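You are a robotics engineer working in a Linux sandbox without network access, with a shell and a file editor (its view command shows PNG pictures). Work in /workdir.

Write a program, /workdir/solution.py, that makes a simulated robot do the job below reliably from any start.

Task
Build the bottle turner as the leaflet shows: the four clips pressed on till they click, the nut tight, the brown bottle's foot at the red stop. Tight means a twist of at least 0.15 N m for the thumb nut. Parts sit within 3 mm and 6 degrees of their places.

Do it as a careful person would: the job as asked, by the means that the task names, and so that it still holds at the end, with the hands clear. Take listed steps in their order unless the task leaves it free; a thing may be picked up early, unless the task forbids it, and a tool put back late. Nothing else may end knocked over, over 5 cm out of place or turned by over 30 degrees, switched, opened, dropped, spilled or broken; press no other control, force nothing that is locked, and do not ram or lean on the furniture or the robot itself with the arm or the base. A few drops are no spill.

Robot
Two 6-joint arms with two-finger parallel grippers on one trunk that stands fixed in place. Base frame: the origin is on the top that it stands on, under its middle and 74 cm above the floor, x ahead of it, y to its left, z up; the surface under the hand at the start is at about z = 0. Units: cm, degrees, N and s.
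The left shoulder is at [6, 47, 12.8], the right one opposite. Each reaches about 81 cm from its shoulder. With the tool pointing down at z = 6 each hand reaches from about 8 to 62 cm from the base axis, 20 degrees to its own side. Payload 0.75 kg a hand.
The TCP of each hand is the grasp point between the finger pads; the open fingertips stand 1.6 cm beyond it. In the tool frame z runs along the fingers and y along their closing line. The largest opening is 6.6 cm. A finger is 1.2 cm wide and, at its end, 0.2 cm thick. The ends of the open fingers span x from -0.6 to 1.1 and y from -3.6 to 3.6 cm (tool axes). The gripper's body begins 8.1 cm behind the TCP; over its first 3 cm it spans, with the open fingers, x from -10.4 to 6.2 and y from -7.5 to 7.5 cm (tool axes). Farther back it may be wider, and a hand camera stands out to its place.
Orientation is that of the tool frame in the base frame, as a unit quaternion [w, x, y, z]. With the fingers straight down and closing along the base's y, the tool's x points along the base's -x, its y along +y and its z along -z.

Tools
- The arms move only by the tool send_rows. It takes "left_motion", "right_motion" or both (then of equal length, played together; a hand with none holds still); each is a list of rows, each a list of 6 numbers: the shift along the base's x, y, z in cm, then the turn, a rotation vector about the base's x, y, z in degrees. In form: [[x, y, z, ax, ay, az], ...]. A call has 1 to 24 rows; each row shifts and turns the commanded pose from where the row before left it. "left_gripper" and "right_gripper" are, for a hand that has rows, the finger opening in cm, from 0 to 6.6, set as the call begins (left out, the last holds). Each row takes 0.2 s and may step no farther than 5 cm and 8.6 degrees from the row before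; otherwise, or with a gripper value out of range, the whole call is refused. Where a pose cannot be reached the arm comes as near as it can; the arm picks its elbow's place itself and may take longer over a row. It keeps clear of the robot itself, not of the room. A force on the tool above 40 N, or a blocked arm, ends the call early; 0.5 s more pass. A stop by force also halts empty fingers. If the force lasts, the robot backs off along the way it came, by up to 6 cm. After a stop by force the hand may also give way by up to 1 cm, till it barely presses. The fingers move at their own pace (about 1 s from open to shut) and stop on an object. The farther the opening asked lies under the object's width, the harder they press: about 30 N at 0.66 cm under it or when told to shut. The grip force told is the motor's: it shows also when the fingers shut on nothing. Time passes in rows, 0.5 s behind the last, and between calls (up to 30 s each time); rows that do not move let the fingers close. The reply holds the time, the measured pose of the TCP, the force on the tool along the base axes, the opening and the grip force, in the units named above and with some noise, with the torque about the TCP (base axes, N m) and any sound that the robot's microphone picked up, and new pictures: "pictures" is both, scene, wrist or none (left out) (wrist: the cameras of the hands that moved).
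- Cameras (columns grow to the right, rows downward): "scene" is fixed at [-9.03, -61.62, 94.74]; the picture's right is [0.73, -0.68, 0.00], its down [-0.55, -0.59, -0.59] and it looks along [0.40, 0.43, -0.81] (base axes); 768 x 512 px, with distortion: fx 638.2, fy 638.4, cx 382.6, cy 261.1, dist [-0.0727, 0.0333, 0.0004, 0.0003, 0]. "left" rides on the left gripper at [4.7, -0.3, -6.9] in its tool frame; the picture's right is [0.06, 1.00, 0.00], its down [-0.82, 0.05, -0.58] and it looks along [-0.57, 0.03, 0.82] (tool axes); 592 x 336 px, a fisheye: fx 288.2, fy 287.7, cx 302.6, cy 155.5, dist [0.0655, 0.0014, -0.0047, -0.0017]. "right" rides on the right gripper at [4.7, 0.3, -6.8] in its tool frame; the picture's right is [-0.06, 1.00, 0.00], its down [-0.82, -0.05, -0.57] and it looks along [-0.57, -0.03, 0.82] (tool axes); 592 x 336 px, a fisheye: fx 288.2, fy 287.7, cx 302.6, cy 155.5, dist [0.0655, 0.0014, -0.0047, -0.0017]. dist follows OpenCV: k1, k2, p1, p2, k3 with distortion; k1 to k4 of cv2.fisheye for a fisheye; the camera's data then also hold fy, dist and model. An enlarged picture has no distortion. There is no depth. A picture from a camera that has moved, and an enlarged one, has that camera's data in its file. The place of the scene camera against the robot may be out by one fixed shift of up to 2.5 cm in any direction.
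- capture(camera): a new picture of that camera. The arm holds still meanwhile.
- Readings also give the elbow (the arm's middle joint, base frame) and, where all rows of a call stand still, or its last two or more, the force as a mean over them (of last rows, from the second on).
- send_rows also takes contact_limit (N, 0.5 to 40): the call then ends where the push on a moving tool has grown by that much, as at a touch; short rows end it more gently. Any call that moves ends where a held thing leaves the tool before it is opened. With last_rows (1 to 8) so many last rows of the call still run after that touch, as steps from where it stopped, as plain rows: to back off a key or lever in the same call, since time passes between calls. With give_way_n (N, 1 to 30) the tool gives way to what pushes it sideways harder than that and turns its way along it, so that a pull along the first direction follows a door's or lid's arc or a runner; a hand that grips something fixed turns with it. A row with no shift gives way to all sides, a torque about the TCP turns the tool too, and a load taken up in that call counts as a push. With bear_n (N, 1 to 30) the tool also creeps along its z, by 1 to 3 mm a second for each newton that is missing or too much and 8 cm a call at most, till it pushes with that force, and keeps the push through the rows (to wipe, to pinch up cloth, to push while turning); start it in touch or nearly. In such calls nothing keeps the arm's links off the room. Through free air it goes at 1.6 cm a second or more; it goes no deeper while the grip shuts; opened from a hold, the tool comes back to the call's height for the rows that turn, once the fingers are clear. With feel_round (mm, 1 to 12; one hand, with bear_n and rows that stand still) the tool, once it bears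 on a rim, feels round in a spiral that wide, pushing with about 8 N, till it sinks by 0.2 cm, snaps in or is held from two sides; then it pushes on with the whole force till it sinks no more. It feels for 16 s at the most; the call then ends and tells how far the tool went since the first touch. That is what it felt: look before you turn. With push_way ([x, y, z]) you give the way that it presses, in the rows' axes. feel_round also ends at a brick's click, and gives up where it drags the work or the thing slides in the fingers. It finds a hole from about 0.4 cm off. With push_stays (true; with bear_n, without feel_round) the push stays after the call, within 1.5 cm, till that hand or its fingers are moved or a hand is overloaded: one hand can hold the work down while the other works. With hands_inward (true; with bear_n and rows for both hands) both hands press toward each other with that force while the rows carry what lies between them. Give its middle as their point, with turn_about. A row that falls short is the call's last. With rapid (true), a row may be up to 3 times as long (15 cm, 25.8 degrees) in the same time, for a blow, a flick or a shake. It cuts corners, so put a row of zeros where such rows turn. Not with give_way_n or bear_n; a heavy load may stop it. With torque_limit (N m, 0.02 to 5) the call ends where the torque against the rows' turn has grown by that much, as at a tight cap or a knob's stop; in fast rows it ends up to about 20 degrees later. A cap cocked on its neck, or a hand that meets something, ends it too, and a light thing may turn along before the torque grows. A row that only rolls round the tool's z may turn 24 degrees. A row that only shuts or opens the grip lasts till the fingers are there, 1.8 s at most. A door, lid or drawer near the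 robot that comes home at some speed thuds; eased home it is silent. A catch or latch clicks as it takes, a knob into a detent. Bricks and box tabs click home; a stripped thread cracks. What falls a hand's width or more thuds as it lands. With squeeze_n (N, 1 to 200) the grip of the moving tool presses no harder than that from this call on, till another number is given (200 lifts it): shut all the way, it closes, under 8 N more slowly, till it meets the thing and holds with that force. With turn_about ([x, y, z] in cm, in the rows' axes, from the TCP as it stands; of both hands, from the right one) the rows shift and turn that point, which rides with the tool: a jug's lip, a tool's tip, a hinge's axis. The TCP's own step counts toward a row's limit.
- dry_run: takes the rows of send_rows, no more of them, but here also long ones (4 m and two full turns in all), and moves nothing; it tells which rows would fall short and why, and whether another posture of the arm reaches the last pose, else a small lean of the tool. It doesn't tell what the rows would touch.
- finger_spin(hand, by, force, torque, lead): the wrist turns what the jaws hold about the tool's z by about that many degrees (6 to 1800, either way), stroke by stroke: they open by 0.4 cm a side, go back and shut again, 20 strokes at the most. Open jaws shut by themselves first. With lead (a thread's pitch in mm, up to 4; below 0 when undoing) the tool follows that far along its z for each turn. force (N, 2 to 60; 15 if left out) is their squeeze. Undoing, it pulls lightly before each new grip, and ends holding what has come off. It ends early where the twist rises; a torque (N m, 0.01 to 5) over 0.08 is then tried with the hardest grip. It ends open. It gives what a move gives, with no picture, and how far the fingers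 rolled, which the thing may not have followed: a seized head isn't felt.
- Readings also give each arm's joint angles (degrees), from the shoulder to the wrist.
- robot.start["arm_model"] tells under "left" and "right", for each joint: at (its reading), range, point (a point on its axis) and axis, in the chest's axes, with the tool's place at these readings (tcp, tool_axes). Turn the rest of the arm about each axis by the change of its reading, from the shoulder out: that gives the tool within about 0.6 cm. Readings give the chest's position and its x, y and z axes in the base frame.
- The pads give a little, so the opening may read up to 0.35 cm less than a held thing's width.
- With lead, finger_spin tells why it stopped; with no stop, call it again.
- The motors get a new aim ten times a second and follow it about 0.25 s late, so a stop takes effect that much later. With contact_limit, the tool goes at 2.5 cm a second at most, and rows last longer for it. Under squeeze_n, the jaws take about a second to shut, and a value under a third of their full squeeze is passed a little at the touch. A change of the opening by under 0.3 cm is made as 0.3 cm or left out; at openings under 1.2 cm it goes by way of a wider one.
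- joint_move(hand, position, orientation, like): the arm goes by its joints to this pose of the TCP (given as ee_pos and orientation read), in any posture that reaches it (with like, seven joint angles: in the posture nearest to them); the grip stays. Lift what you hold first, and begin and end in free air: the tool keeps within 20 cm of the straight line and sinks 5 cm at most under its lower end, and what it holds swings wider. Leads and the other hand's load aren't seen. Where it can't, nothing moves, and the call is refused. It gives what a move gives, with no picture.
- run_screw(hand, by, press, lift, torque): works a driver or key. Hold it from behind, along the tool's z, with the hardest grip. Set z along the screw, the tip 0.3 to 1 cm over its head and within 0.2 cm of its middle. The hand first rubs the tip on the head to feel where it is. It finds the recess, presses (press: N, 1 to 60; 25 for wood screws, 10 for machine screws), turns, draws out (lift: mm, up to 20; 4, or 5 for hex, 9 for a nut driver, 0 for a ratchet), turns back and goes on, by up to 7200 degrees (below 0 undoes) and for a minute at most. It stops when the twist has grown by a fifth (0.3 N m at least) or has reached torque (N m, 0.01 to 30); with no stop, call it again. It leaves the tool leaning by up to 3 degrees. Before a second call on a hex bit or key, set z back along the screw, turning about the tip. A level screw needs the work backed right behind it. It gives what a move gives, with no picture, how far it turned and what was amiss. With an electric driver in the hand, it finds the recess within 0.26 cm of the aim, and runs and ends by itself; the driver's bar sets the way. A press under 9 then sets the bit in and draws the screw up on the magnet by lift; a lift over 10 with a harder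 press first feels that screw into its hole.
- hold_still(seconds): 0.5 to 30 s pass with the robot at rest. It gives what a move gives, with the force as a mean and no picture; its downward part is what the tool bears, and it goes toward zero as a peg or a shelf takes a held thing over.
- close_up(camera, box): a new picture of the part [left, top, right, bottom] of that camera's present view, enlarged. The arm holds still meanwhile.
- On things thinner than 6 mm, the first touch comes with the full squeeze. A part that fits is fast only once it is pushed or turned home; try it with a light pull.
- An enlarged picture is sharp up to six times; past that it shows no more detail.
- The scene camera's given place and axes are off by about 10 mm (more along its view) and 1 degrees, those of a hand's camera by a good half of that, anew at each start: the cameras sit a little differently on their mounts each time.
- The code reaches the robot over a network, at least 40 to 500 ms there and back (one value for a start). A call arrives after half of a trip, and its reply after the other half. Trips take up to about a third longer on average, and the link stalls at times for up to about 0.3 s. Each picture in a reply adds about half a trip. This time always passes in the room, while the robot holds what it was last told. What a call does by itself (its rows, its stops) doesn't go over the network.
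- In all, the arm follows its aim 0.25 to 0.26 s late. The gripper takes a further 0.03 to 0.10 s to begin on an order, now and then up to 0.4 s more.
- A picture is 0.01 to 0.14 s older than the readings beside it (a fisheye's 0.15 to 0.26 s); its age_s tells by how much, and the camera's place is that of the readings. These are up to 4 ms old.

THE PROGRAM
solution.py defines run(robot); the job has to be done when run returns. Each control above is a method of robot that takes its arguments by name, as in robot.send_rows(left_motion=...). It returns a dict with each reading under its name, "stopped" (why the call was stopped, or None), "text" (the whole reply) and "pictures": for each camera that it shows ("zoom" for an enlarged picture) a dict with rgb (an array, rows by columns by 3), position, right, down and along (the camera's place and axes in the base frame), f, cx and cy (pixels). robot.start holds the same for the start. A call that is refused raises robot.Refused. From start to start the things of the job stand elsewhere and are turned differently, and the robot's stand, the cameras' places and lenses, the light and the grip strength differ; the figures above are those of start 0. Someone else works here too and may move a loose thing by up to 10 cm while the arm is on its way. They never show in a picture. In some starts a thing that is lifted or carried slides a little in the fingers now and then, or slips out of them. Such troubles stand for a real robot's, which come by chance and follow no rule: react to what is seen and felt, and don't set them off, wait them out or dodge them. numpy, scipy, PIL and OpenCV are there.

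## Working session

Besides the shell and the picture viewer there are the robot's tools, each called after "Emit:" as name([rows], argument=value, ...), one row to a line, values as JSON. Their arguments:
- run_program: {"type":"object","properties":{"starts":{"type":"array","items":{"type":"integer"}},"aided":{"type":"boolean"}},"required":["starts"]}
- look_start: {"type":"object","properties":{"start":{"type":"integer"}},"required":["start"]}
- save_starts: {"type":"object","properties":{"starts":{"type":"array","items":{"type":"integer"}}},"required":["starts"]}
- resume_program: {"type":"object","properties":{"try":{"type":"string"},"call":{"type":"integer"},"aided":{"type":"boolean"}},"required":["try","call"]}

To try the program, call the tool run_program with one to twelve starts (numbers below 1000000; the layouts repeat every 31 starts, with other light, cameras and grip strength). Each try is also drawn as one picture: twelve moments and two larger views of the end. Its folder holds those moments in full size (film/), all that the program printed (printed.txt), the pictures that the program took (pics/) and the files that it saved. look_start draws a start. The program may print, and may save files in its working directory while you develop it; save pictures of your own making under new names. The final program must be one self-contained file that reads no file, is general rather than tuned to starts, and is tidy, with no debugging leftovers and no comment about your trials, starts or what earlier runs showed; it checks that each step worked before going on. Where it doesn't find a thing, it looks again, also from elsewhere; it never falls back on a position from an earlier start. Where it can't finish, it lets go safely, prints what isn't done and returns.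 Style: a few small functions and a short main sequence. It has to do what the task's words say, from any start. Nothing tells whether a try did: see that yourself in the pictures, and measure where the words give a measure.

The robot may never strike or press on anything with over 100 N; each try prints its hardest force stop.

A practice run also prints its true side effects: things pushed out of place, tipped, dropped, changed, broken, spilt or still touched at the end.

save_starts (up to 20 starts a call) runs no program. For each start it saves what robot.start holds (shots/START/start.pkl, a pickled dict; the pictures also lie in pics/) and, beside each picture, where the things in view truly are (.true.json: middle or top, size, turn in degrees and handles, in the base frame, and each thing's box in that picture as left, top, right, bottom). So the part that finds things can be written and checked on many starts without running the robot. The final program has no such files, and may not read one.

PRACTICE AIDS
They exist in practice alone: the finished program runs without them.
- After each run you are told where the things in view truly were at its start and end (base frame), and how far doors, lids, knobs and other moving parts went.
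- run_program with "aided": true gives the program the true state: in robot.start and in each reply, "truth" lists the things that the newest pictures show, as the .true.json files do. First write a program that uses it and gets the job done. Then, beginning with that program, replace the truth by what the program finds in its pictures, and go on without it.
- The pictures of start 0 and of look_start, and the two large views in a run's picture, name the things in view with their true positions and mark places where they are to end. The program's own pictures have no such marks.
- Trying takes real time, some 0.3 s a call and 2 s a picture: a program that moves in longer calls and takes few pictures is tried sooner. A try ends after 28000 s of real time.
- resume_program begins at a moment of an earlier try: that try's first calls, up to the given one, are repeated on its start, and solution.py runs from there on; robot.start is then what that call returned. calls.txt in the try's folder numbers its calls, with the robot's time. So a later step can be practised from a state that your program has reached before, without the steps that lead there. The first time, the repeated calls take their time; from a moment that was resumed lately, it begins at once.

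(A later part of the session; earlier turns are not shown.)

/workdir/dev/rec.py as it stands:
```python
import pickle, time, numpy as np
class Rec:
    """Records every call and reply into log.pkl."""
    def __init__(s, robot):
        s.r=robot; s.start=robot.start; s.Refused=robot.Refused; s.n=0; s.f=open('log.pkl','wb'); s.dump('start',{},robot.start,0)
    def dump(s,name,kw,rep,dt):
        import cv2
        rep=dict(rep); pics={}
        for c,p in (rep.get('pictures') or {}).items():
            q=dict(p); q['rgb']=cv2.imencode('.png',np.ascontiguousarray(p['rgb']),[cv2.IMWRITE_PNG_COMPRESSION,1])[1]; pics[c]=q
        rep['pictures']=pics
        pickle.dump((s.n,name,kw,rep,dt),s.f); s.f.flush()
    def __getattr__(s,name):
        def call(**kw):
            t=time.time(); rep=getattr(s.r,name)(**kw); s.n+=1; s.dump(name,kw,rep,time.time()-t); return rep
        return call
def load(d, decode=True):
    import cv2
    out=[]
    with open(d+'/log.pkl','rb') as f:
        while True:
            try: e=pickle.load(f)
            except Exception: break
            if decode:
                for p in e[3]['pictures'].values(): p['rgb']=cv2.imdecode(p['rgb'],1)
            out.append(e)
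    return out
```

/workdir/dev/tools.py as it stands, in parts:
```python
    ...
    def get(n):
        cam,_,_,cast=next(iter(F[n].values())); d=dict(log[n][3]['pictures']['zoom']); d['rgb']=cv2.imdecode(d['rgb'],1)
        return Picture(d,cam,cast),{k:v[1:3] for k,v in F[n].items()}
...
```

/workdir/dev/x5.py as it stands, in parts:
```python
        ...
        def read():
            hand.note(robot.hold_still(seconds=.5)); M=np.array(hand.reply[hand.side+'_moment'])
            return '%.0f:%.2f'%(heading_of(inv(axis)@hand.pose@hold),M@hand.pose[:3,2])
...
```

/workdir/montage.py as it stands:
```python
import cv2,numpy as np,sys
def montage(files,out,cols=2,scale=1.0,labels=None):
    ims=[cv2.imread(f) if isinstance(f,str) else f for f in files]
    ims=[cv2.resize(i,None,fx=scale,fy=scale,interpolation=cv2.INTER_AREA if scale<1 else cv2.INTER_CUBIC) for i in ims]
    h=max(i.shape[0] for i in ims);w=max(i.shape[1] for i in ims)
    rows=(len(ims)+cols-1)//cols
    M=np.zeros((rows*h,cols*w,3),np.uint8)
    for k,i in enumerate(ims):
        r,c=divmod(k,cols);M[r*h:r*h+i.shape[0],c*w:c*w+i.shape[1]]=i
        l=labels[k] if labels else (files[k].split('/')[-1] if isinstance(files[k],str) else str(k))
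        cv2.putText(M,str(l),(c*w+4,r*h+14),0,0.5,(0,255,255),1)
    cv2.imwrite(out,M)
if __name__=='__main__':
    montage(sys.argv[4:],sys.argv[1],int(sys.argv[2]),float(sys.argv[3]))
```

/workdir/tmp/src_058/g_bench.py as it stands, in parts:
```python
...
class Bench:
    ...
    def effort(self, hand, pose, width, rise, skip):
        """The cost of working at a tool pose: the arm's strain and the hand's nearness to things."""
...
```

View /workdir/tmp/m.png

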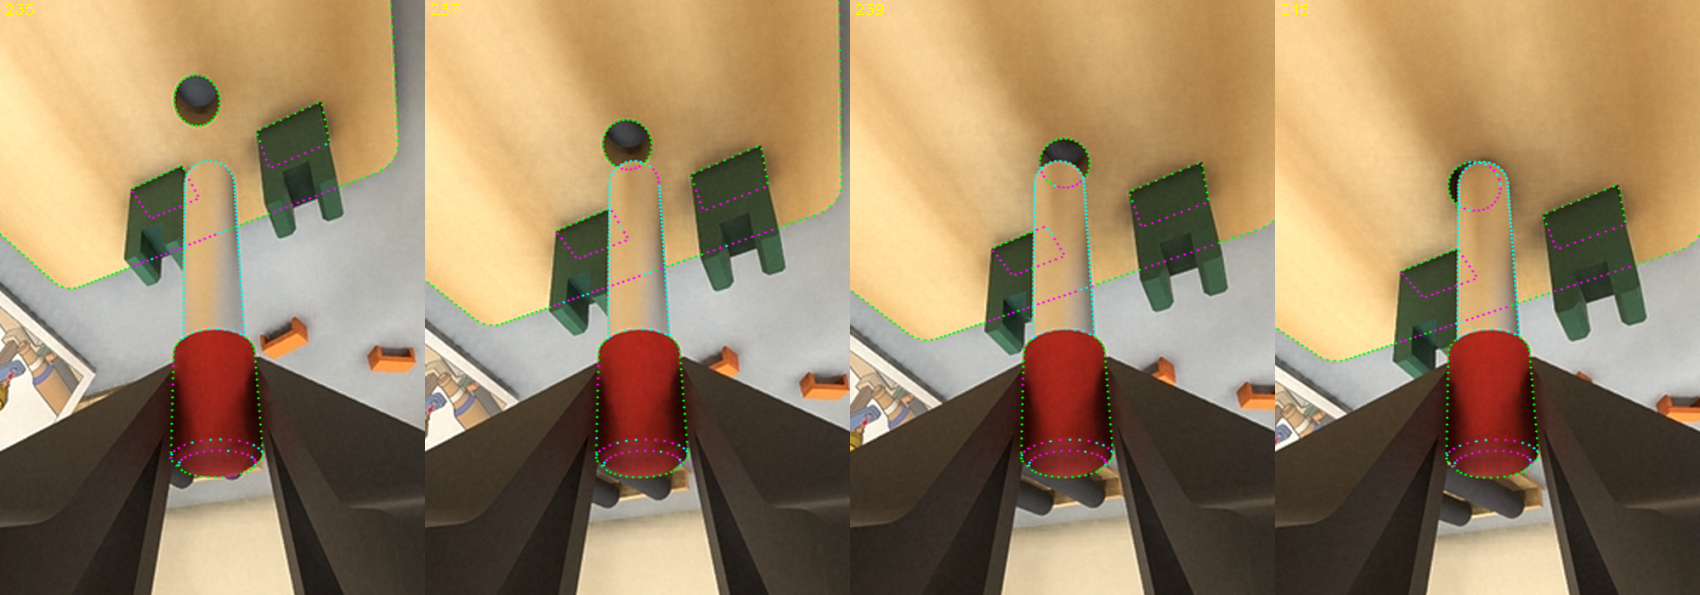

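```bash
cd /workdir/dev && cat > c9.py <<'E'
import glob,re,numpy as np
np.set_printoptions(precision=2,suppress=True,linewidth=200); pairs=[]
for f in sorted(glob.glob('../runs/05[458]*/out.txt'))+sorted(glob.glob('../runs/04[4569]*/out.txt')):
    t=open(f).read()
    for m in re.finditer(r'== insert (.*?) effort.*?(?=\n== (?:take|set|insert|press|tighten)|\Z)',t,re.S):
        b=m.group(0); tries=re.split(r'^in \[(.*?)\]',b,flags=re.M); ins=[np.array(x.split(),float) for x in tries[1::2]]
        if len(ins)>2:
            print(f.split('/')[2],m.group(1))
            for txt,i in zip(tries[0::2],ins):
                s=re.findall(r'^  sink (\d+) \[(.*?)\]',txt,re.M); se=re.findall(r'^  settle (\d) \[(.*?)\]',txt,re.M)
                print('   seen',i[:3],'read: first sink',np.array(s[0][1].split(),float)[:3] if s else '','last',np.array(s[-1][1].split(),float)[:3] if s else '',len(s),'settle',se[-1][0] if se else '')
E
python3 c9.py | head -100
```

```text
054_start136 bearing block
   seen [0.07 0.08 1.15] read: first sink [0.02 0.12 1.38] last [ 0.05 -0.03  1.15] 5 settle 2
   seen [-0.03  0.05  1.13] read: first sink [0.1  0.01 1.41] last [ 0.04 -0.03  1.15] 5 settle 0
   seen [0.28 0.09 1.26] read: first sink [ 0.04 -0.05  1.3 ] last [0.12 0.01 1.26] 4 settle 0
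   seen [-0.04  0.03  0.06] read: first sink [0.03 0.01 1.27] last [ 0.12 -0.07  0.06] 8 settle 1
054_start137 bearing block
   seen [0.05 0.04 1.27] read: first sink [ 0.   -0.04  1.32] last [0.05 0.12 1.29] 4 settle 0
   seen [0.14 0.08 1.27] read: first sink [0.03 0.   1.37] last [0.04 0.14 1.26] 4 settle 0
   seen [-0.    0.14  0.15] read: first sink [-0.01  0.01  1.36] last [-0.05  0.03  0.11] 8 settle 0
054_start137 hopper arm
   seen [-0.15  0.21  1.01] read: first sink [0.03 0.07 1.88] last [-0.    0.1   0.95] 11 settle 0
   seen [-0.08  0.19  1.02] read: first sink [0.03 0.02 1.8 ] last [0.09 0.12 0.99] 11 settle 0
   seen [-0.17 -0.03  1.01] read: first sink [-0.06 -0.07  1.98] last [ 0.01 -0.08  0.98] 11 settle 0
   seen [-0.14  0.11  1.05] read: first sink [-0.04  0.06  2.09] last [0.05 0.04 0.98] 13 settle 0
   seen [-0.2   0.21  1.01] read: first sink [-0.02  0.    2.07] last [-0.05  0.12  0.98] 13 settle 0
   seen [-0.15  0.05  1.02] read: first sink [-0.02 -0.05  2.34] last [ 0.01 -0.01  0.99] 12 settle 1
   seen [-0.14  0.03  1.01] read: first sink [-0.06 -0.03  2.31] last [ 0.03 -0.06  1.  ] 13 settle 1
   seen [-0.17  0.26  1.05] read: first sink [-0.01 -0.02  1.76] last [0.01 0.16 1.03] 11 settle 0
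054_start138 stop peg
   seen [-0.14  0.06  1.13] read: first sink [0.04 0.01 1.58] last [-0.08  0.07  1.01] 5 settle 0
   seen [-0.44  0.08  1.1 ] read: first sink [0.13 0.03 1.2 ] last [-0.28  0.    1.19] 3 settle 3
   seen [-0.02  0.03 -0.07] read: first sink [-0.12 -0.07  0.82] last [-0.17 -0.06 -0.12] 6 settle 0
054_start140 stop peg
   seen [-0.02  0.12  1.09] read: first sink [0.04 0.13 1.5 ] last [-0.13  0.08  1.21] 5 settle 0
   seen [-0.03  0.1   1.08] read: first sink [ 0.24 -0.08  1.62] last [ 0.01 -0.03  0.98] 5 settle 1
   seen [0.13 0.18 1.06] read: first sink [-0.02  0.11  1.31] last [-0.19  0.02  1.04] 5 settle 3
   seen [-0.09  0.17  1.08] read: first sink [0.02 0.01 1.04] last [0.19 0.05 1.03] 4 settle 0
   seen [ 0.21  0.01 -0.13] read: first sink [0.01 0.14 1.33] last [-0.02 -0.18 -0.16] 10 settle 0
054_start141 stop peg
   seen [-0.09 -0.13  1.15] read: first sink [-0.01  0.03  1.68] last [-0.18 -0.02  1.23] 5 settle 0
   seen [-0.21  0.02  1.13] read: first sink [0.11 0.03 1.22] last [-0.2   0.09  1.21] 4 settle 0
   seen [ 0.16 -0.01 -0.06] read: first sink [-0.07  0.03  1.31] last [-0.13  0.13  0.01] 9 settle 0
054_start143 stop peg
   seen [-0.09  0.16  1.09] read: first sink [-0.1   0.07  1.17] last [0.11 0.06 1.13] 4 settle 1
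   seen [-0.15  0.19  1.1 ] read: first sink [0.1  0.17 1.42] last [-0.05  0.12  1.21] 5 settle 0
   seen [ 0.04  0.04 -0.12] read: first sink [-0.    0.05  1.48] last [ 0.    0.02 -0.04] 7 settle 0
058_start161 hopper arm
   seen [-0.08 -0.01  0.91] read: first sink [0.05 0.02 2.11] last [0.05 0.02 0.89] 12 settle 0
   seen [-0.12 -0.03  0.92] read: first sink [-0.11  0.09  1.81] last [ 0.05 -0.01  0.84] 12 settle 1
   seen [-0.14 -0.09  0.9 ] read: first sink [-0.03 -0.02  2.15] last [-0.01 -0.03  0.87] 12 settle 0
   seen [-0.03 -0.03  0.94] read: first sink [-0.   -0.06  1.95] last [ 0.12 -0.03  0.9 ] 12 settle 0
   seen [-0.06 -0.08  0.94] read: first sink [-0.03 -0.03  2.04] last [ 0.1  -0.07  0.9 ] 12 settle 0
   seen [-0.16 -0.01  0.92] read: first sink [0.02 0.03 2.24] last [-0.02  0.01  0.93] 12 settle 0
   seen [-0.   -0.05 -0.14] read: first sink [ 0.01 -0.05  2.21] last [ 0.08 -0.01 -0.06] 12 settle 0
058_start163 bearing block
   seen [ 0.05 -0.01  1.05] read: first sink [0.01 0.01 1.32] last [0.06 0.01 1.05] 5 settle 0
   seen [ 0.09 -0.1   1.18] read: first sink [ 0.02 -0.06  1.19] last [ 0.04 -0.05  1.16] 4 settle 0
   seen [0.06 0.05 1.03] read: first sink [-0.05  0.07  1.1 ] last [0.04 0.17 0.91] 4 settle 0
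   seen [ 0.05 -0.16  0.99] read: first sink [ 0.04 -0.06  1.36] last [0.03 0.   0.93] 5 settle 0
   seen [ 0.06 -0.17  1.07] read: first sink [0.07 0.11 1.2 ] last [0.18 0.11 0.95] 5 settle 0
   seen [ 0.05 -0.01  0.97] read: first sink [ 0.05 -0.08  1.25] last [-0.08  0.03  0.93] 5 settle 0
   seen [0.08 0.07 0.97] read: first sink [-0.03 -0.05  1.23] last [0.01 0.11 0.89] 5 settle 0
   seen [ 0.05 -0.27  1.26] read: first sink [-0.01  0.03  1.26] last [0.06 0.01 1.24] 4 settle 0
   seen [0.01 0.06 0.08] read: first sink [-0.06 -0.07  1.36] last [0.25 0.01 0.03] 8 settle 0
058_start166 stop peg
   seen [-0.21  0.05  1.09] read: first sink [-0.03  0.07  1.4 ] last [0.04 0.12 1.05] 5 settle 0
   seen [-0.14 -0.01  1.09] read: first sink [-0.06  0.01  1.22] last [0.17 0.02 1.09] 4 settle 1
   seen [ 0.12 -0.1  -0.09] read: first sink [ 0.01 -0.03  1.39] last [ 0.17 -0.02 -0.12] 9 settle 0
044_start106 hopper post
   seen [ 0.13 -0.2   3.41] read: first sink [0.05 0.04 3.63] last [ 0.08 -0.14  3.4 ] 5 settle 0
   seen [-0.04 -0.2   3.42] read: first sink [-0.01 -0.2   3.45] last [ 0.09 -0.18  3.43] 4 settle 1
   seen [ 0.04 -0.04  0.01] read: first sink [-0.07  0.14  3.61] last [ 0.05 -0.08  0.11] 11 settle 0
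045_start109 stop peg
   seen [-0.25 -0.1   1.13] read: first sink [ 0.11 -0.03  1.16] last [-0.1  -0.03  1.15] 4 settle 0
   seen [-0.07 -0.18  1.14] read: first sink [-0.06 -0.13  1.27] last [-0.05 -0.1   1.13] 4 settle 0
   seen [ 0.01 -0.01 -0.1 ] read: first sink [ 0.01 -0.03  1.62] last [-0.05 -0.02 -0.05] 11 settle 0
046_start122 bearing block
   seen [0.13 0.41 0.03] read: first sink [-0.09  0.01  1.31] last [-0.    0.32  0.04] 8 settle 0
   seen [0.07 0.45 0.79] read: first sink [-0.04 -0.06  1.29] last [0.13 0.24 0.96] 4 settle 0
   seen [ 0.03 -0.89  1.13] read: first sink [-0.09 -0.03  1.39] last [0.08 0.45 0.59] 16 settle 2
   seen [ 0.02 -0.01  0.  ] read: first sink [-0.07  0.01  1.33] last [ 0.    0.17 -0.  ] 9 settle 0
049_start128 stop peg
   seen [-0.02 -0.05  1.09] read: first sink [0.02 0.01 1.58] last [0.05 0.12 1.07] 5 settle 1
   seen [-0.12  0.1   1.09] read: first sink [0.03 0.07 1.48] last [-0.14  0.1   1.09] 5 settle 0
   seen [0.   0.11 1.08] read: first sink [-0.1   0.13  1.16] last [0.1  0.04 1.  ] 5 settle 0
   seen [-0.21 -0.03  1.1 ] read: first sink [ 0.06 -0.01  1.66] last [ 0.04 -0.03  1.12] 5 settle 1
   seen [-0.18  0.07  1.11] read: first sink [-0.12 -0.03  1.13] last [-0.05 -0.09  1.12] 4 settle 1
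   seen [-0.03  0.04  1.11] read: first sink [-0.03  0.17  1.16] last [0.05 0.13 1.16] 4 settle 2
   seen [ 0.17 -0.05 -0.1 ] read: first sink [-0.02 -0.04  1.43] last [ 0.01 -0.05 -0.14] 9 settle 0
049_start131 stop peg
   seen [-0.27 -0.09  1.08] read: first sink [ 0.13 -0.    1.09] last [-0.06 -0.04  1.06] 4 settle 0
   seen [-0.19 -0.01  1.03] read: first sink [-0.1  -0.01  1.13] last [ 0.07 -0.02  1.05] 4 settle 0
   seen [ 0.23  0.04 -0.19] read: first sink [-0.03  0.16  1.32] last [-0.09 -0.03 -0.19] 8 settle 1
049_start132 bearing block
   seen [ 0.06 -0.01  1.08] read: first sink [0.05 0.   1.28] last [0.06 0.08 1.03] 4 settle 0
   seen [0.01 0.03 1.  ] read: first sink [ 0.06 -0.01  1.28] last [0.05 0.01 1.  ] 5 settle 0
   seen [0.03 0.2  0.96] read: first sink [0.01 0.05 1.31] last [0.04 0.02 0.98] 5 settle 0
   seen [ 0.05 -0.13  0.99] read: first sink [ 0.03 -0.03  1.3 ] last [0.04 0.01 0.99] 5 settle 0
   seen [ 0.06 -0.16  1.01] read: first sink [-0.05  0.08  1.27] last [0.17 0.17 0.9 ] 5 settle 0
   seen [0.03 0.04 0.04] read: first sink [-0.01 -0.1   1.28] last [-0.08 -0.04 -0.03] 8 settle 0
049_start133 stop peg
   seen [-0.08 -0.09  1.15] read: first sink [0.07 0.02 1.53] last [0.03 0.03 1.14] 5 settle 0
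   seen [-0.11 -0.14  1.17] read: first sink [ 0.03 -0.03  1.36] last [-0.32 -0.01  1.19] 5 settle 0
   seen [ 0.08 -0.07 -0.05] read: first sink [-0.01 -0.02  1.49] last [-0.08  0.01 -0.05] 8 settle 1
```

```bash
cd /workdir/dev && sed -E 's/ +/ /g; s/\[ /[/g; s/\b0\././g' ../runs/058_start161/out.txt | grep -B14 -A8 "held up" | cut -c1-170; echo ......; sed -E 's/ +/ /g; s/\[ /[/g; s/\b0\././g' ../runs/058_start167/out.txt | grep -B22 -A14 "didn't stay" | cut -c1-170
```

```text
calib [36.23 -2.92 -82.81 .15 -.39 .19 -2.13 -.15 -1.42 .11 -.26 .69 -1.34 -.62 -1.94] [2.1 .8 2.8 .9 3.3 1.5]
leaflet [np.float64(.36), np.float64(.54), np.float64(.43), np.float64(.72), np.float64(.77), np.float64(.58)] [51.46 -5.71 . . . -1.61]
== SAVED 30 1 search 38.0 66.3
scan left 57.0 [0, 0, 0, 42, 0, 0, 43, 87, 42, 76, 77, 74, 76, 79, 76, 88, 45]
scan right 57.0 [0, 68, 76, 42, 97, 79, 88, 87, 42, 76, 77, 74, 76, 79, 76, 88, 49]
scan left 57.0 [0, 68, 76, 42, 97, 79, 88, 90, 84, 76, 77, 74, 76, 79, 76, 88, 49]
scan right 57.0 [80, 91, 76, 42, 97, 79, 88, 90, 84, 76, 77, 74, 76, 79, 76, 88, 49]
scan left 57.0 [80, 91, 76, 42, 97, 79, 88, 90, 84, 76, 79, 74, 80, 83, 76, 88, 49]
scan right 57.0 [80, 91, 76, 45, 97, 79, 88, 90, 84, 76, 79, 74, 80, 83, 76, 88, 57]
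scan left 57.0 [80, 91, 76, 45, 97, 79, 88, 90, 84, 76, 79, 81, 85, 83, 76, 88, 57]
scan right 61.0 [80, 91, 76, 67, 97, 79, 88, 90, 84, 76, 79, 81, 85, 83, 76, 88, 57]
scan left 61.0 [80, 91, 76, 67, 97, 79, 88, 90, 84, 76, 79, 81, 85, 83, 76, 88, 77]
== SAVED 61 2 mount 193.3 180.2
== take bearing block left cost .5 lean 18 2.2 3.8000000000000003 [17.64 21.17 . ] 193.3 61
Setback: the hand was held up on its way.
== take bearing block left cost .5 lean 18 2.2 3.8000000000000003 [34.6 27.48 . ] 212.8 65
see .99 .86 340 [-.53 -.01 .23 -.38 -.1 -.33]
 settle 2 [.03 .09 .04]
see .98 .86 424 [-.04 .06 .03 -.26 -.08 .05]
 settle 1 [.01 -.12 .05]
 settle 3 [-.01 -.1 -.02]
grip 2.11 [-.09 -.04 .05 .29 -.08 .36]
== insert bearing block effort .2 77
......
 hover [-.13 -.06 1.26 .06 .25 -.41]
held .74 .74 254 [. -. -. .02 .09 .22] 
base .97 .98 .17 .09 [-.01 -.01 .1 . .24 -.03]
host .95 .81 863 .03 [-.08 -.24 .09 7.42 -.17 .14]
 hover [. -.05 .73 -.16 -.04 .07]
 settle 0 [-.05 -.02 -.08]
 sink 0 [-.04 -.06 .34 -.13 -.06 -.06] [14.4, 16.0, 3.5] 
 sink 0 [.18 .05 .16 -.16 .11 .26] [7.4, 7.5, 3.6] 
 sink 0 [.12 -. .01 -.38 -.09 -.08] [13.3, 15.5, 3.8] 
 sink 0 [.12 . -.03 -.23 -.13 -.05] [1.4, 1.8, 8.9] 
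 sink 4 [.09 -.03 -.07 -.37 -.36 .03] [3.0, 4.2, 12.0] 
held .74 .74 253 [.01 -. -.02 .18 1.02 -.15] 
base .76 .82 .20 .10 [.03 .03 .04 . .2 .04]
host .97 .82 854 .03 [-.02 -.09 .06 6.48 -.1 .06]
in [.28 .15 .06 -.62 .65 .25]
 stroke [.19 .01 .35 .25 -.76 -59.99] -.00 2.32 
base .98 .98 .11 .11 [.22 -.2 -.01 -.04 -.1 -.13]
host .87 .87 320 .16 [.02 .05 -.09 7.56 -.3 .15]
final .61 .44 217 [-.44 .01 -.15 -2.06 -.38 -.05] .65 [-.35 -.04 -.1 -1.63 -17.91 1.44]
base 1.00 1.00 .25 .07 [-.04 .17 .01 .09 .03 .08]
host .96 .89 636 .04 [-.1 -.2 .03 7.8 -.17 -.34]
final .74 .52 165 [-.53 .06 .03 7.01 -.61 -.09] .81 [-.41 .11 -.18 4.81 -18.75 .77]
Setback: the thumb nut didn't stay in its place.
== take thumb nut right cost 1.0 lean 24 2.5 4.1 [38.53 -1.71 14.39] 1040.5 646
see .81 .72 210 [.03 -.11 .05 .04 -.07 1.08]
 settle 1 [.09 .08 -.13]
see .79 .67 261 [.02 .01 .11 .03 -.09 -.08]
 settle 1 [. -.01 -.08]
 settle 3 [-.05 .08 .03]
grip 2.32 [-.03 .08 -.05 -.09 -.19 -.02]
== insert thumb nut effort .2 657
held .75 .75 213 [. -.07 -.13 -.17 -.49 .24] 
base .90 .91 .18 .06 [-.21 -.01 .1 .1 .18 .1 ]
host .94 .85 898 .03 [-.16 -.23 -.01 6.85 -.18 .3 ]
 hover [.12 .05 1.96 -.05 .07 .24]
held .73 .73 216 [.02 -.01 -.04 .23 -.2 -.19] 
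base .95 .95 .17 .07 [-. .02 .04 .01 .19 -.11]
```

```bash
cd /workdir/dev && cat > c10.py <<'E'
from tools import *
import glob,re,collections
st=collections.defaultdict(list)
for f in sorted(glob.glob('../runs/05[458]*/out.txt'))+sorted(glob.glob('../runs/04[69]*/out.txt')):
    t=open(f).read()
    for m in re.finditer(r'== insert (.*?) effort.*?(?=\n== (?:take|set|insert|press|tighten)|\Z)',t,re.S):
        b=m.group(0); i=re.findall(r'^in \[(.*?)\]',b,re.M); fi=re.findall(r'^final .*?\[(.*?)\]',b,re.M)
        if i and fi: st[m.group(1)].append((np.array(i[-1].split(),float),np.array(fi[0].split(),float),"didn't stay" in b,f.split('/')[2]))
for k,v in st.items():
    a=np.array([r[0] for r in v]); b=np.array([r[1] for r in v])
    print(k,len(v),'in',a.mean(0)[:3],a.std(0)[:3],abs(a).max(0)[:3],'final',b.mean(0)[:3],b.std(0)[:3],abs(b).max(0)[:3],sum(r[2] for r in v))
for r in sorted(st['thumb nut'],key=lambda r:-np.hypot(*r[0][:2]))[:10]: print(r[0][:3],r[1][:3],r[2:])
log=load('../runs/058_start161')
for e in log[58:66]: print(e[0],e[1],e[3].get('left_ee_pos'),e[3].get('left_joint angles'),e[3].get('left_ft_force'),e[3].get('stopped'))
E
python3 c10.py
```

```text
bearing block 240 in [0.   0.03 0.02] [0.03 0.05 0.07] [0.12 0.27 0.49] final [-0.01  0.03  0.08] [0.03 0.05 0.04] [0.07 0.18 0.22] 0
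stop peg 60 in [ 0.08 -0.02 -0.08] [0.09 0.04 0.04] [0.27 0.11 0.19] final [-0.1   0.06 -0.15] [0.06 0.04 0.05] [0.24 0.13 0.28] 0
roller 120 in [ 0.07  0.05 -0.02] [0.07 0.04 0.02] [0.2  0.12 0.12] final [ 0.05  0.04 -0.03] [0.04 0.03 0.03] [0.15 0.08 0.12] 0
clip 240 in [-0.02  0.    0.09] [0.08 0.03 0.08] [0.25 0.17 0.3 ] final [ 0.01 -0.01 -0.09] [0.08 0.02 0.11] [0.31 0.12 0.4 ] 0
catch pan 60 in [ 0.05 -0.03 -0.06] [0.04 0.05 0.02] [0.09 0.09 0.09] final [-0.03  0.02 -0.05] [0.04 0.04 0.01] [0.07 0.07 0.07] 0
hopper post 60 in [-0.01 -0.01  0.02] [0.04 0.03 0.07] [0.21 0.08 0.23] final [-0.01 -0.02  0.03] [0.03 0.03 0.05] [0.08 0.13 0.15] 0
bottle 60 in [0.1  0.   0.43] [0.1  0.11 0.23] [0.34 0.22 0.76] final [0.02 0.08 0.06] [0.13 0.1  0.08] [0.38 0.37 0.25] 0
hopper arm 60 in [ 0.    0.   -0.08] [0.06 0.07 0.07] [0.21 0.2  0.22] final [-0.02 -0.19  0.04] [0.05 0.07 0.06] [0.17 0.43 0.15] 0
thumb nut 61 in [ 0.05 -0.01 -0.05] [0.06 0.04 0.04] [0.28 0.18 0.13] final [-0.01  0.01 -0.04] [0.08 0.09 0.11] [0.44 0.34 0.32] 1
hopper 61 in [-0.04  0.01 -0.03] [0.07 0.06 0.09] [0.23 0.26 0.24] final [ 0.06 -0.01 -0.02] [0.07 0.05 0.16] [0.21 0.17 0.54] 1
[0.28 0.15 0.06] [-0.44  0.01 -0.15] (True, '058_start167')
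[-0.21  0.18  0.02] [-0.04  0.01 -0.06] (False, '055_start153')
[ 0.13 -0.04 -0.02] [ 0.1  -0.02 -0.13] (False, '046_start115')
[ 0.13 -0.02 -0.04] [-0.04 -0.   -0.01] (False, '054_start142')
[ 0.12 -0.05 -0.01] [ 0.06  0.02 -0.04] (False, '058_start164')
[ 0.11 -0.02 -0.12] [-0.02  0.07 -0.15] (False, '058_start156')
[ 0.1  -0.03 -0.09] [-0.01  0.05 -0.06] (False, '046_start121')
[ 0.1  -0.03 -0.09] [ 0.05  0.04 -0.01] (False, '049_start132')
[ 0.1  -0.02 -0.04] [-0.04 -0.1  -0.03] (False, '055_start154')
[ 0.09 -0.03 -0.12] [-0.    0.04 -0.05] (False, '054_start145')
58 close_up None None None None
59 joint_move [30.27, 44.72, 26.29] [12.1, -16.6, 0.0, 101.6, -8.5, 102.9, -40.2] [2.1, -0.2, 1.3] None
60 send_rows [24.43, 10.21, 25.77] [60.6, 21.1, 0.0, 56.5, 6.6, 115.6, 31.8] [-5.9, 12.1, -6.5] None
61 close_up None None None None
62 joint_move [24.34, 10.12, 25.8] [60.7, 21.4, 0.0, 56.0, 6.5, 115.9, 31.9] [-1.9, 2.0, -2.8] None
63 send_rows [18.12, 21.69, 11.17] [63.6, -19.4, 0.0, 134.2, 1.5, 50.1, -8.0] [4.2, -7.0, 0.2] None
64 send_rows [17.51, 23.2, 9.13] [63.7, -21.1, 0.0, 140.3, 0.9, 45.0, -11.4] [0.7, 3.7, -2.6] stopped in row 6 (left hand): the arm was blocked (upper arm on something outside); the commanded pose is now the measured one
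65 send_rows [17.28, 23.17, 10.96] [63.7, -21.1, 0.0, 135.8, 1.5, 52.7, -11.3] [1.8, -6.8, 2.0] stopped in row 6 (left hand): the arm was blocked (upper arm on something outside); the commanded pose is now the measured one
```

```bash
cd /workdir/dev && cat > c11.py <<'E'
from tools import *
import glob
log=load('../runs/058_start161')
for e in log[62:72]:
    if 'left_elbow' in e[3]: print(e[0],e[1],e[3].get('left_elbow'),e[3].get('left_joint angles'),e[3]['clock'],e[3]['stopped'])
print(log[0][3]['chest position'],log[0][3]['arm_model']['left']['point'][1])
for d in sorted(glob.glob('../runs/05[458]_start*'))+sorted(glob.glob('../runs/04[69]_start*')):
    log=load(d); m=max((e[3]['left_elbow'][1],e[0]) for e in log if 'left_elbow' in e[3]); mx=min((e[3][s+'_elbow'][0],s,e[0]) for e in log if 'left_elbow' in e[3] for s in('left','right'))
    w=[l.split()[2] for l in open(d+'/out.txt') if l.startswith('scan')][-1]
    print(d[8:],int(d.split('start')[1])%31,w,m,mx,[ (e[0],e[3]['stopped'][16:70]) for e in log if e[3].get('stopped') and 'blocked' in e[3]['stopped']])
E
python3 c11.py | sort -k2 -n | cut -c1-170
```

```text
049_start124 0 56.51 (48.62, 147) (-3.3, 'right', 702) []
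055_start155 0 56.51 (48.8, 422) (-3.91, 'right', 643) []
62 joint_move [14.09, 32.6, 38.59] [60.7, 21.4, 0.0, 56.0, 6.5, 115.9, 31.9] 203.1 None
63 send_rows [4.12, 50.88, 43.09] [63.6, -19.4, 0.0, 134.2, 1.5, 50.1, -8.0] 209.0 None
64 send_rows [3.69, 51.72, 42.89] [63.7, -21.1, 0.0, 140.3, 0.9, 45.0, -11.4] 211.0 stopped in row 6 (left hand): the arm was blocked (upper arm on something outside); th
65 send_rows [3.69, 51.72, 42.89] [63.7, -21.1, 0.0, 135.8, 1.5, 52.7, -11.3] 212.8 stopped in row 6 (left hand): the arm was blocked (upper arm on something outside); th
66 joint_move [3.69, 51.72, 42.89] [63.6, -21.1, 0.0, 136.0, 1.7, 52.6, -11.7] 214.7 None
67 send_rows [9.1, 45.69, 43.21] [23.6, -4.9, 0.0, 123.8, 16.0, 52.4, -65.6] 219.5 None
69 send_rows [10.18, 44.99, 42.99] [25.1, -2.5, 0.0, 127.5, 18.6, 46.1, -67.7] 221.6 None
70 send_rows [10.31, 44.9, 42.99] [25.3, -2.2, 0.0, 127.1, 18.6, 45.8, -67.5] 222.8 None
[0.01, 0.0, 12.79] [6.0, 47.0, 0.0]
049_start125 1 68.0 (55.71, 418) (-11.88, 'left', 418) []
058_start156 1 68.0 (55.12, 408) (-3.72, 'right', 577) []
049_start126 2 66.99000000000001 (54.61, 83) (-0.3, 'left', 83) []
058_start157 2 67.0 (54.6, 80) (-1.6, 'right', 173) []
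049_start127 3 67.5 (54.58, 406) (-1.28, 'right', 572) []
058_start158 3 66.52000000000001 (54.12, 411) (-1.39, 'right', 598) []
049_start128 4 67.52000000000001 (55.62, 342) (-6.11, 'left', 468) []
058_start159 4 67.5 (55.7, 272) (-6.29, 'left', 396) []
049_start129 5 56.5 (48.48, 136) (-4.19, 'right', 722) []
058_start160 5 57.01 (48.41, 178) (-7.91, 'right', 662) []
049_start130 6 56.52 (48.2, 414) (0.4, 'right', 630) []
058_start161 6 61.0 (51.72, 66) (0.41, 'right', 611) [(64, ' (left hand): the arm was blocked (upper arm on someth'), (65, ' (left hand): the arm was blocked (upper arm o
049_start131 7 57.01 (48.91, 448) (-2.3, 'right', 640) []
058_start162 7 57.01 (48.71, 418) (-2.4, 'right', 618) []
049_start132 8 67.5 (54.6, 141) (-9.2, 'left', 131) []
058_start163 8 67.5 (54.71, 148) (-9.09, 'left', 137) []
049_start133 9 66.49000000000001 (54.89, 420) (-2.38, 'left', 430) []
058_start164 9 67.0 (54.9, 387) (-2.29, 'left', 397) []
049_start134 10 67.0 (54.11, 288) (0.5, 'left', 119) []
058_start165 10 67.00999999999999 (56.51, 270) (0.69, 'left', 121) []
049_start135 11 56.49 (49.41, 149) (-3.39, 'right', 683) []
058_start166 11 56.98 (49.71, 152) (-6.01, 'right', 678) []
054_start136 12 67.00999999999999 (53.5, 58) (-0.21, 'left', 58) []
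058_start167 12 66.49000000000001 (53.6, 55) (-0.2, 'left', 55) []
054_start137 13 66.47999999999999 (54.02, 145) (-5.39, 'left', 145) []
055_start168 13 66.50999999999999 (54.11, 143) (-5.58, 'left', 143) []
054_start138 14 67.0 (51.78, 134) (-4.19, 'left', 134) []
054_start139 15 57.0 (49.1, 458) (-5.61, 'right', 631) []
054_start140 16 67.49000000000001 (53.9, 81) (-3.1, 'right', 662) []
054_start141 17 67.0 (52.31, 296) (1.51, 'left', 290) []
055_start172 17 67.5 (52.29, 300) (1.28, 'left', 300) []
054_start142 18 66.99000000000001 (50.87, 364) (-1.78, 'right', 594) []
046_start112 19 right (48.41, 419) (-8.22, 'right', 916) []
054_start143 19 67.0 (54.33, 294) (-1.22, 'right', 632) []
046_start113 20 left (53.69, 419) (-1.81, 'right', 181) []
054_start144 20 67.0 (53.8, 395) (-5.29, 'right', 632) []
046_start114 21 left (48.01, 592) (-2.3, 'right', 575) []
054_start145 21 56.99 (48.01, 479) (-0.2, 'left', 92) []
055_start176 21 56.99 (47.93, 406) (-0.19, 'left', 93) []
046_start115 22 right (53.79, 282) (-9.81, 'left', 154) []
055_start146 22 76.97999999999999 (53.19, 270) (-9.8, 'left', 143) []
046_start116 23 left (56.39, 134) (-5.81, 'left', 411) []
055_start147 23 67.49000000000001 (56.41, 136) (-5.3, 'left', 136) []
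046_start117 24 left (47.92, 455) (-2.7, 'right', 595) []
055_start148 24 58.5 (48.0, 490) (-11.89, 'right', 624) []
046_start118 25 right (56.09, 147) (-6.4, 'right', 587) []
054_start149 25 67.50999999999999 (56.22, 150) (-5.78, 'left', 140) []
054_start180 25 67.5 (56.31, 151) (-5.29, 'left', 141) []
046_start119 26 left (54.59, 377) (0.69, 'left', 377) []
055_start150 26 66.99000000000001 (54.71, 359) (0.22, 'right', 178) []
046_start120 27 right (53.7, 377) (-0.22, 'left', 135) []
055_start151 27 67.50999999999999 (52.91, 379) (-0.4, 'left', 150) []
046_start121 28 left (51.59, 78) (-2.49, 'left', 293) []
055_start152 28 67.0 (52.5, 411) (-4.4, 'left', 411) []
046_start122 29 right (53.29, 156) (-2.98, 'left', 145) []
055_start153 29 66.97999999999999 (53.4, 152) (-11.99, 'right', 646) []
046_start123 30 right (49.9, 79) (-0.71, 'left', 79) []
055_start154 30 67.0 (50.2, 416) (-5.92, 'left', 398) []
```

View /workdir/runs/058_start161/pics/000_scene.png

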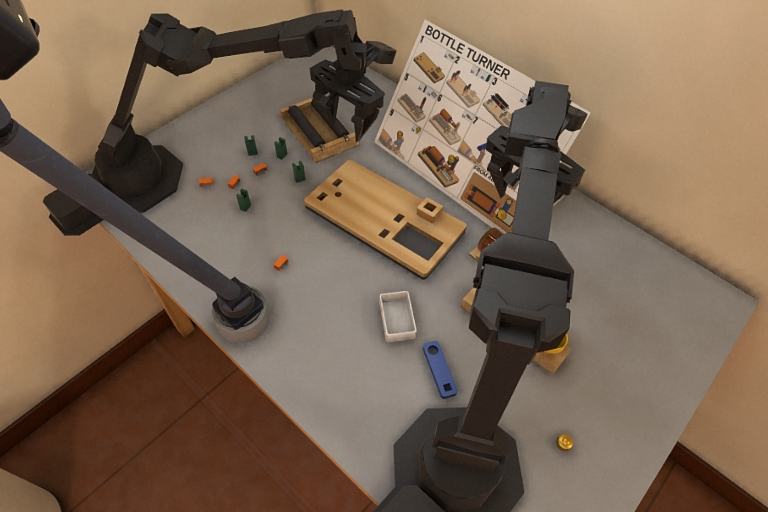

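```bash
cd /workdir; ls; wc -l src/*.py
```

```text
build.py
dev
devsol.sh
final.py
montage.py
pics
runs
shots
solution.py
src
start0
tmp
truth.py
  177 src/a_geometry.py
  203 src/b_vision.py
  107 src/c_parts.py
  134 src/d_arm.py
   33 src/e_find.py
  123 src/f_hand.py
  157 src/g_bench.py
  159 src/h_survey.py
  466 src/i_work.py
   61 src/j_main.py
 1620 total
```

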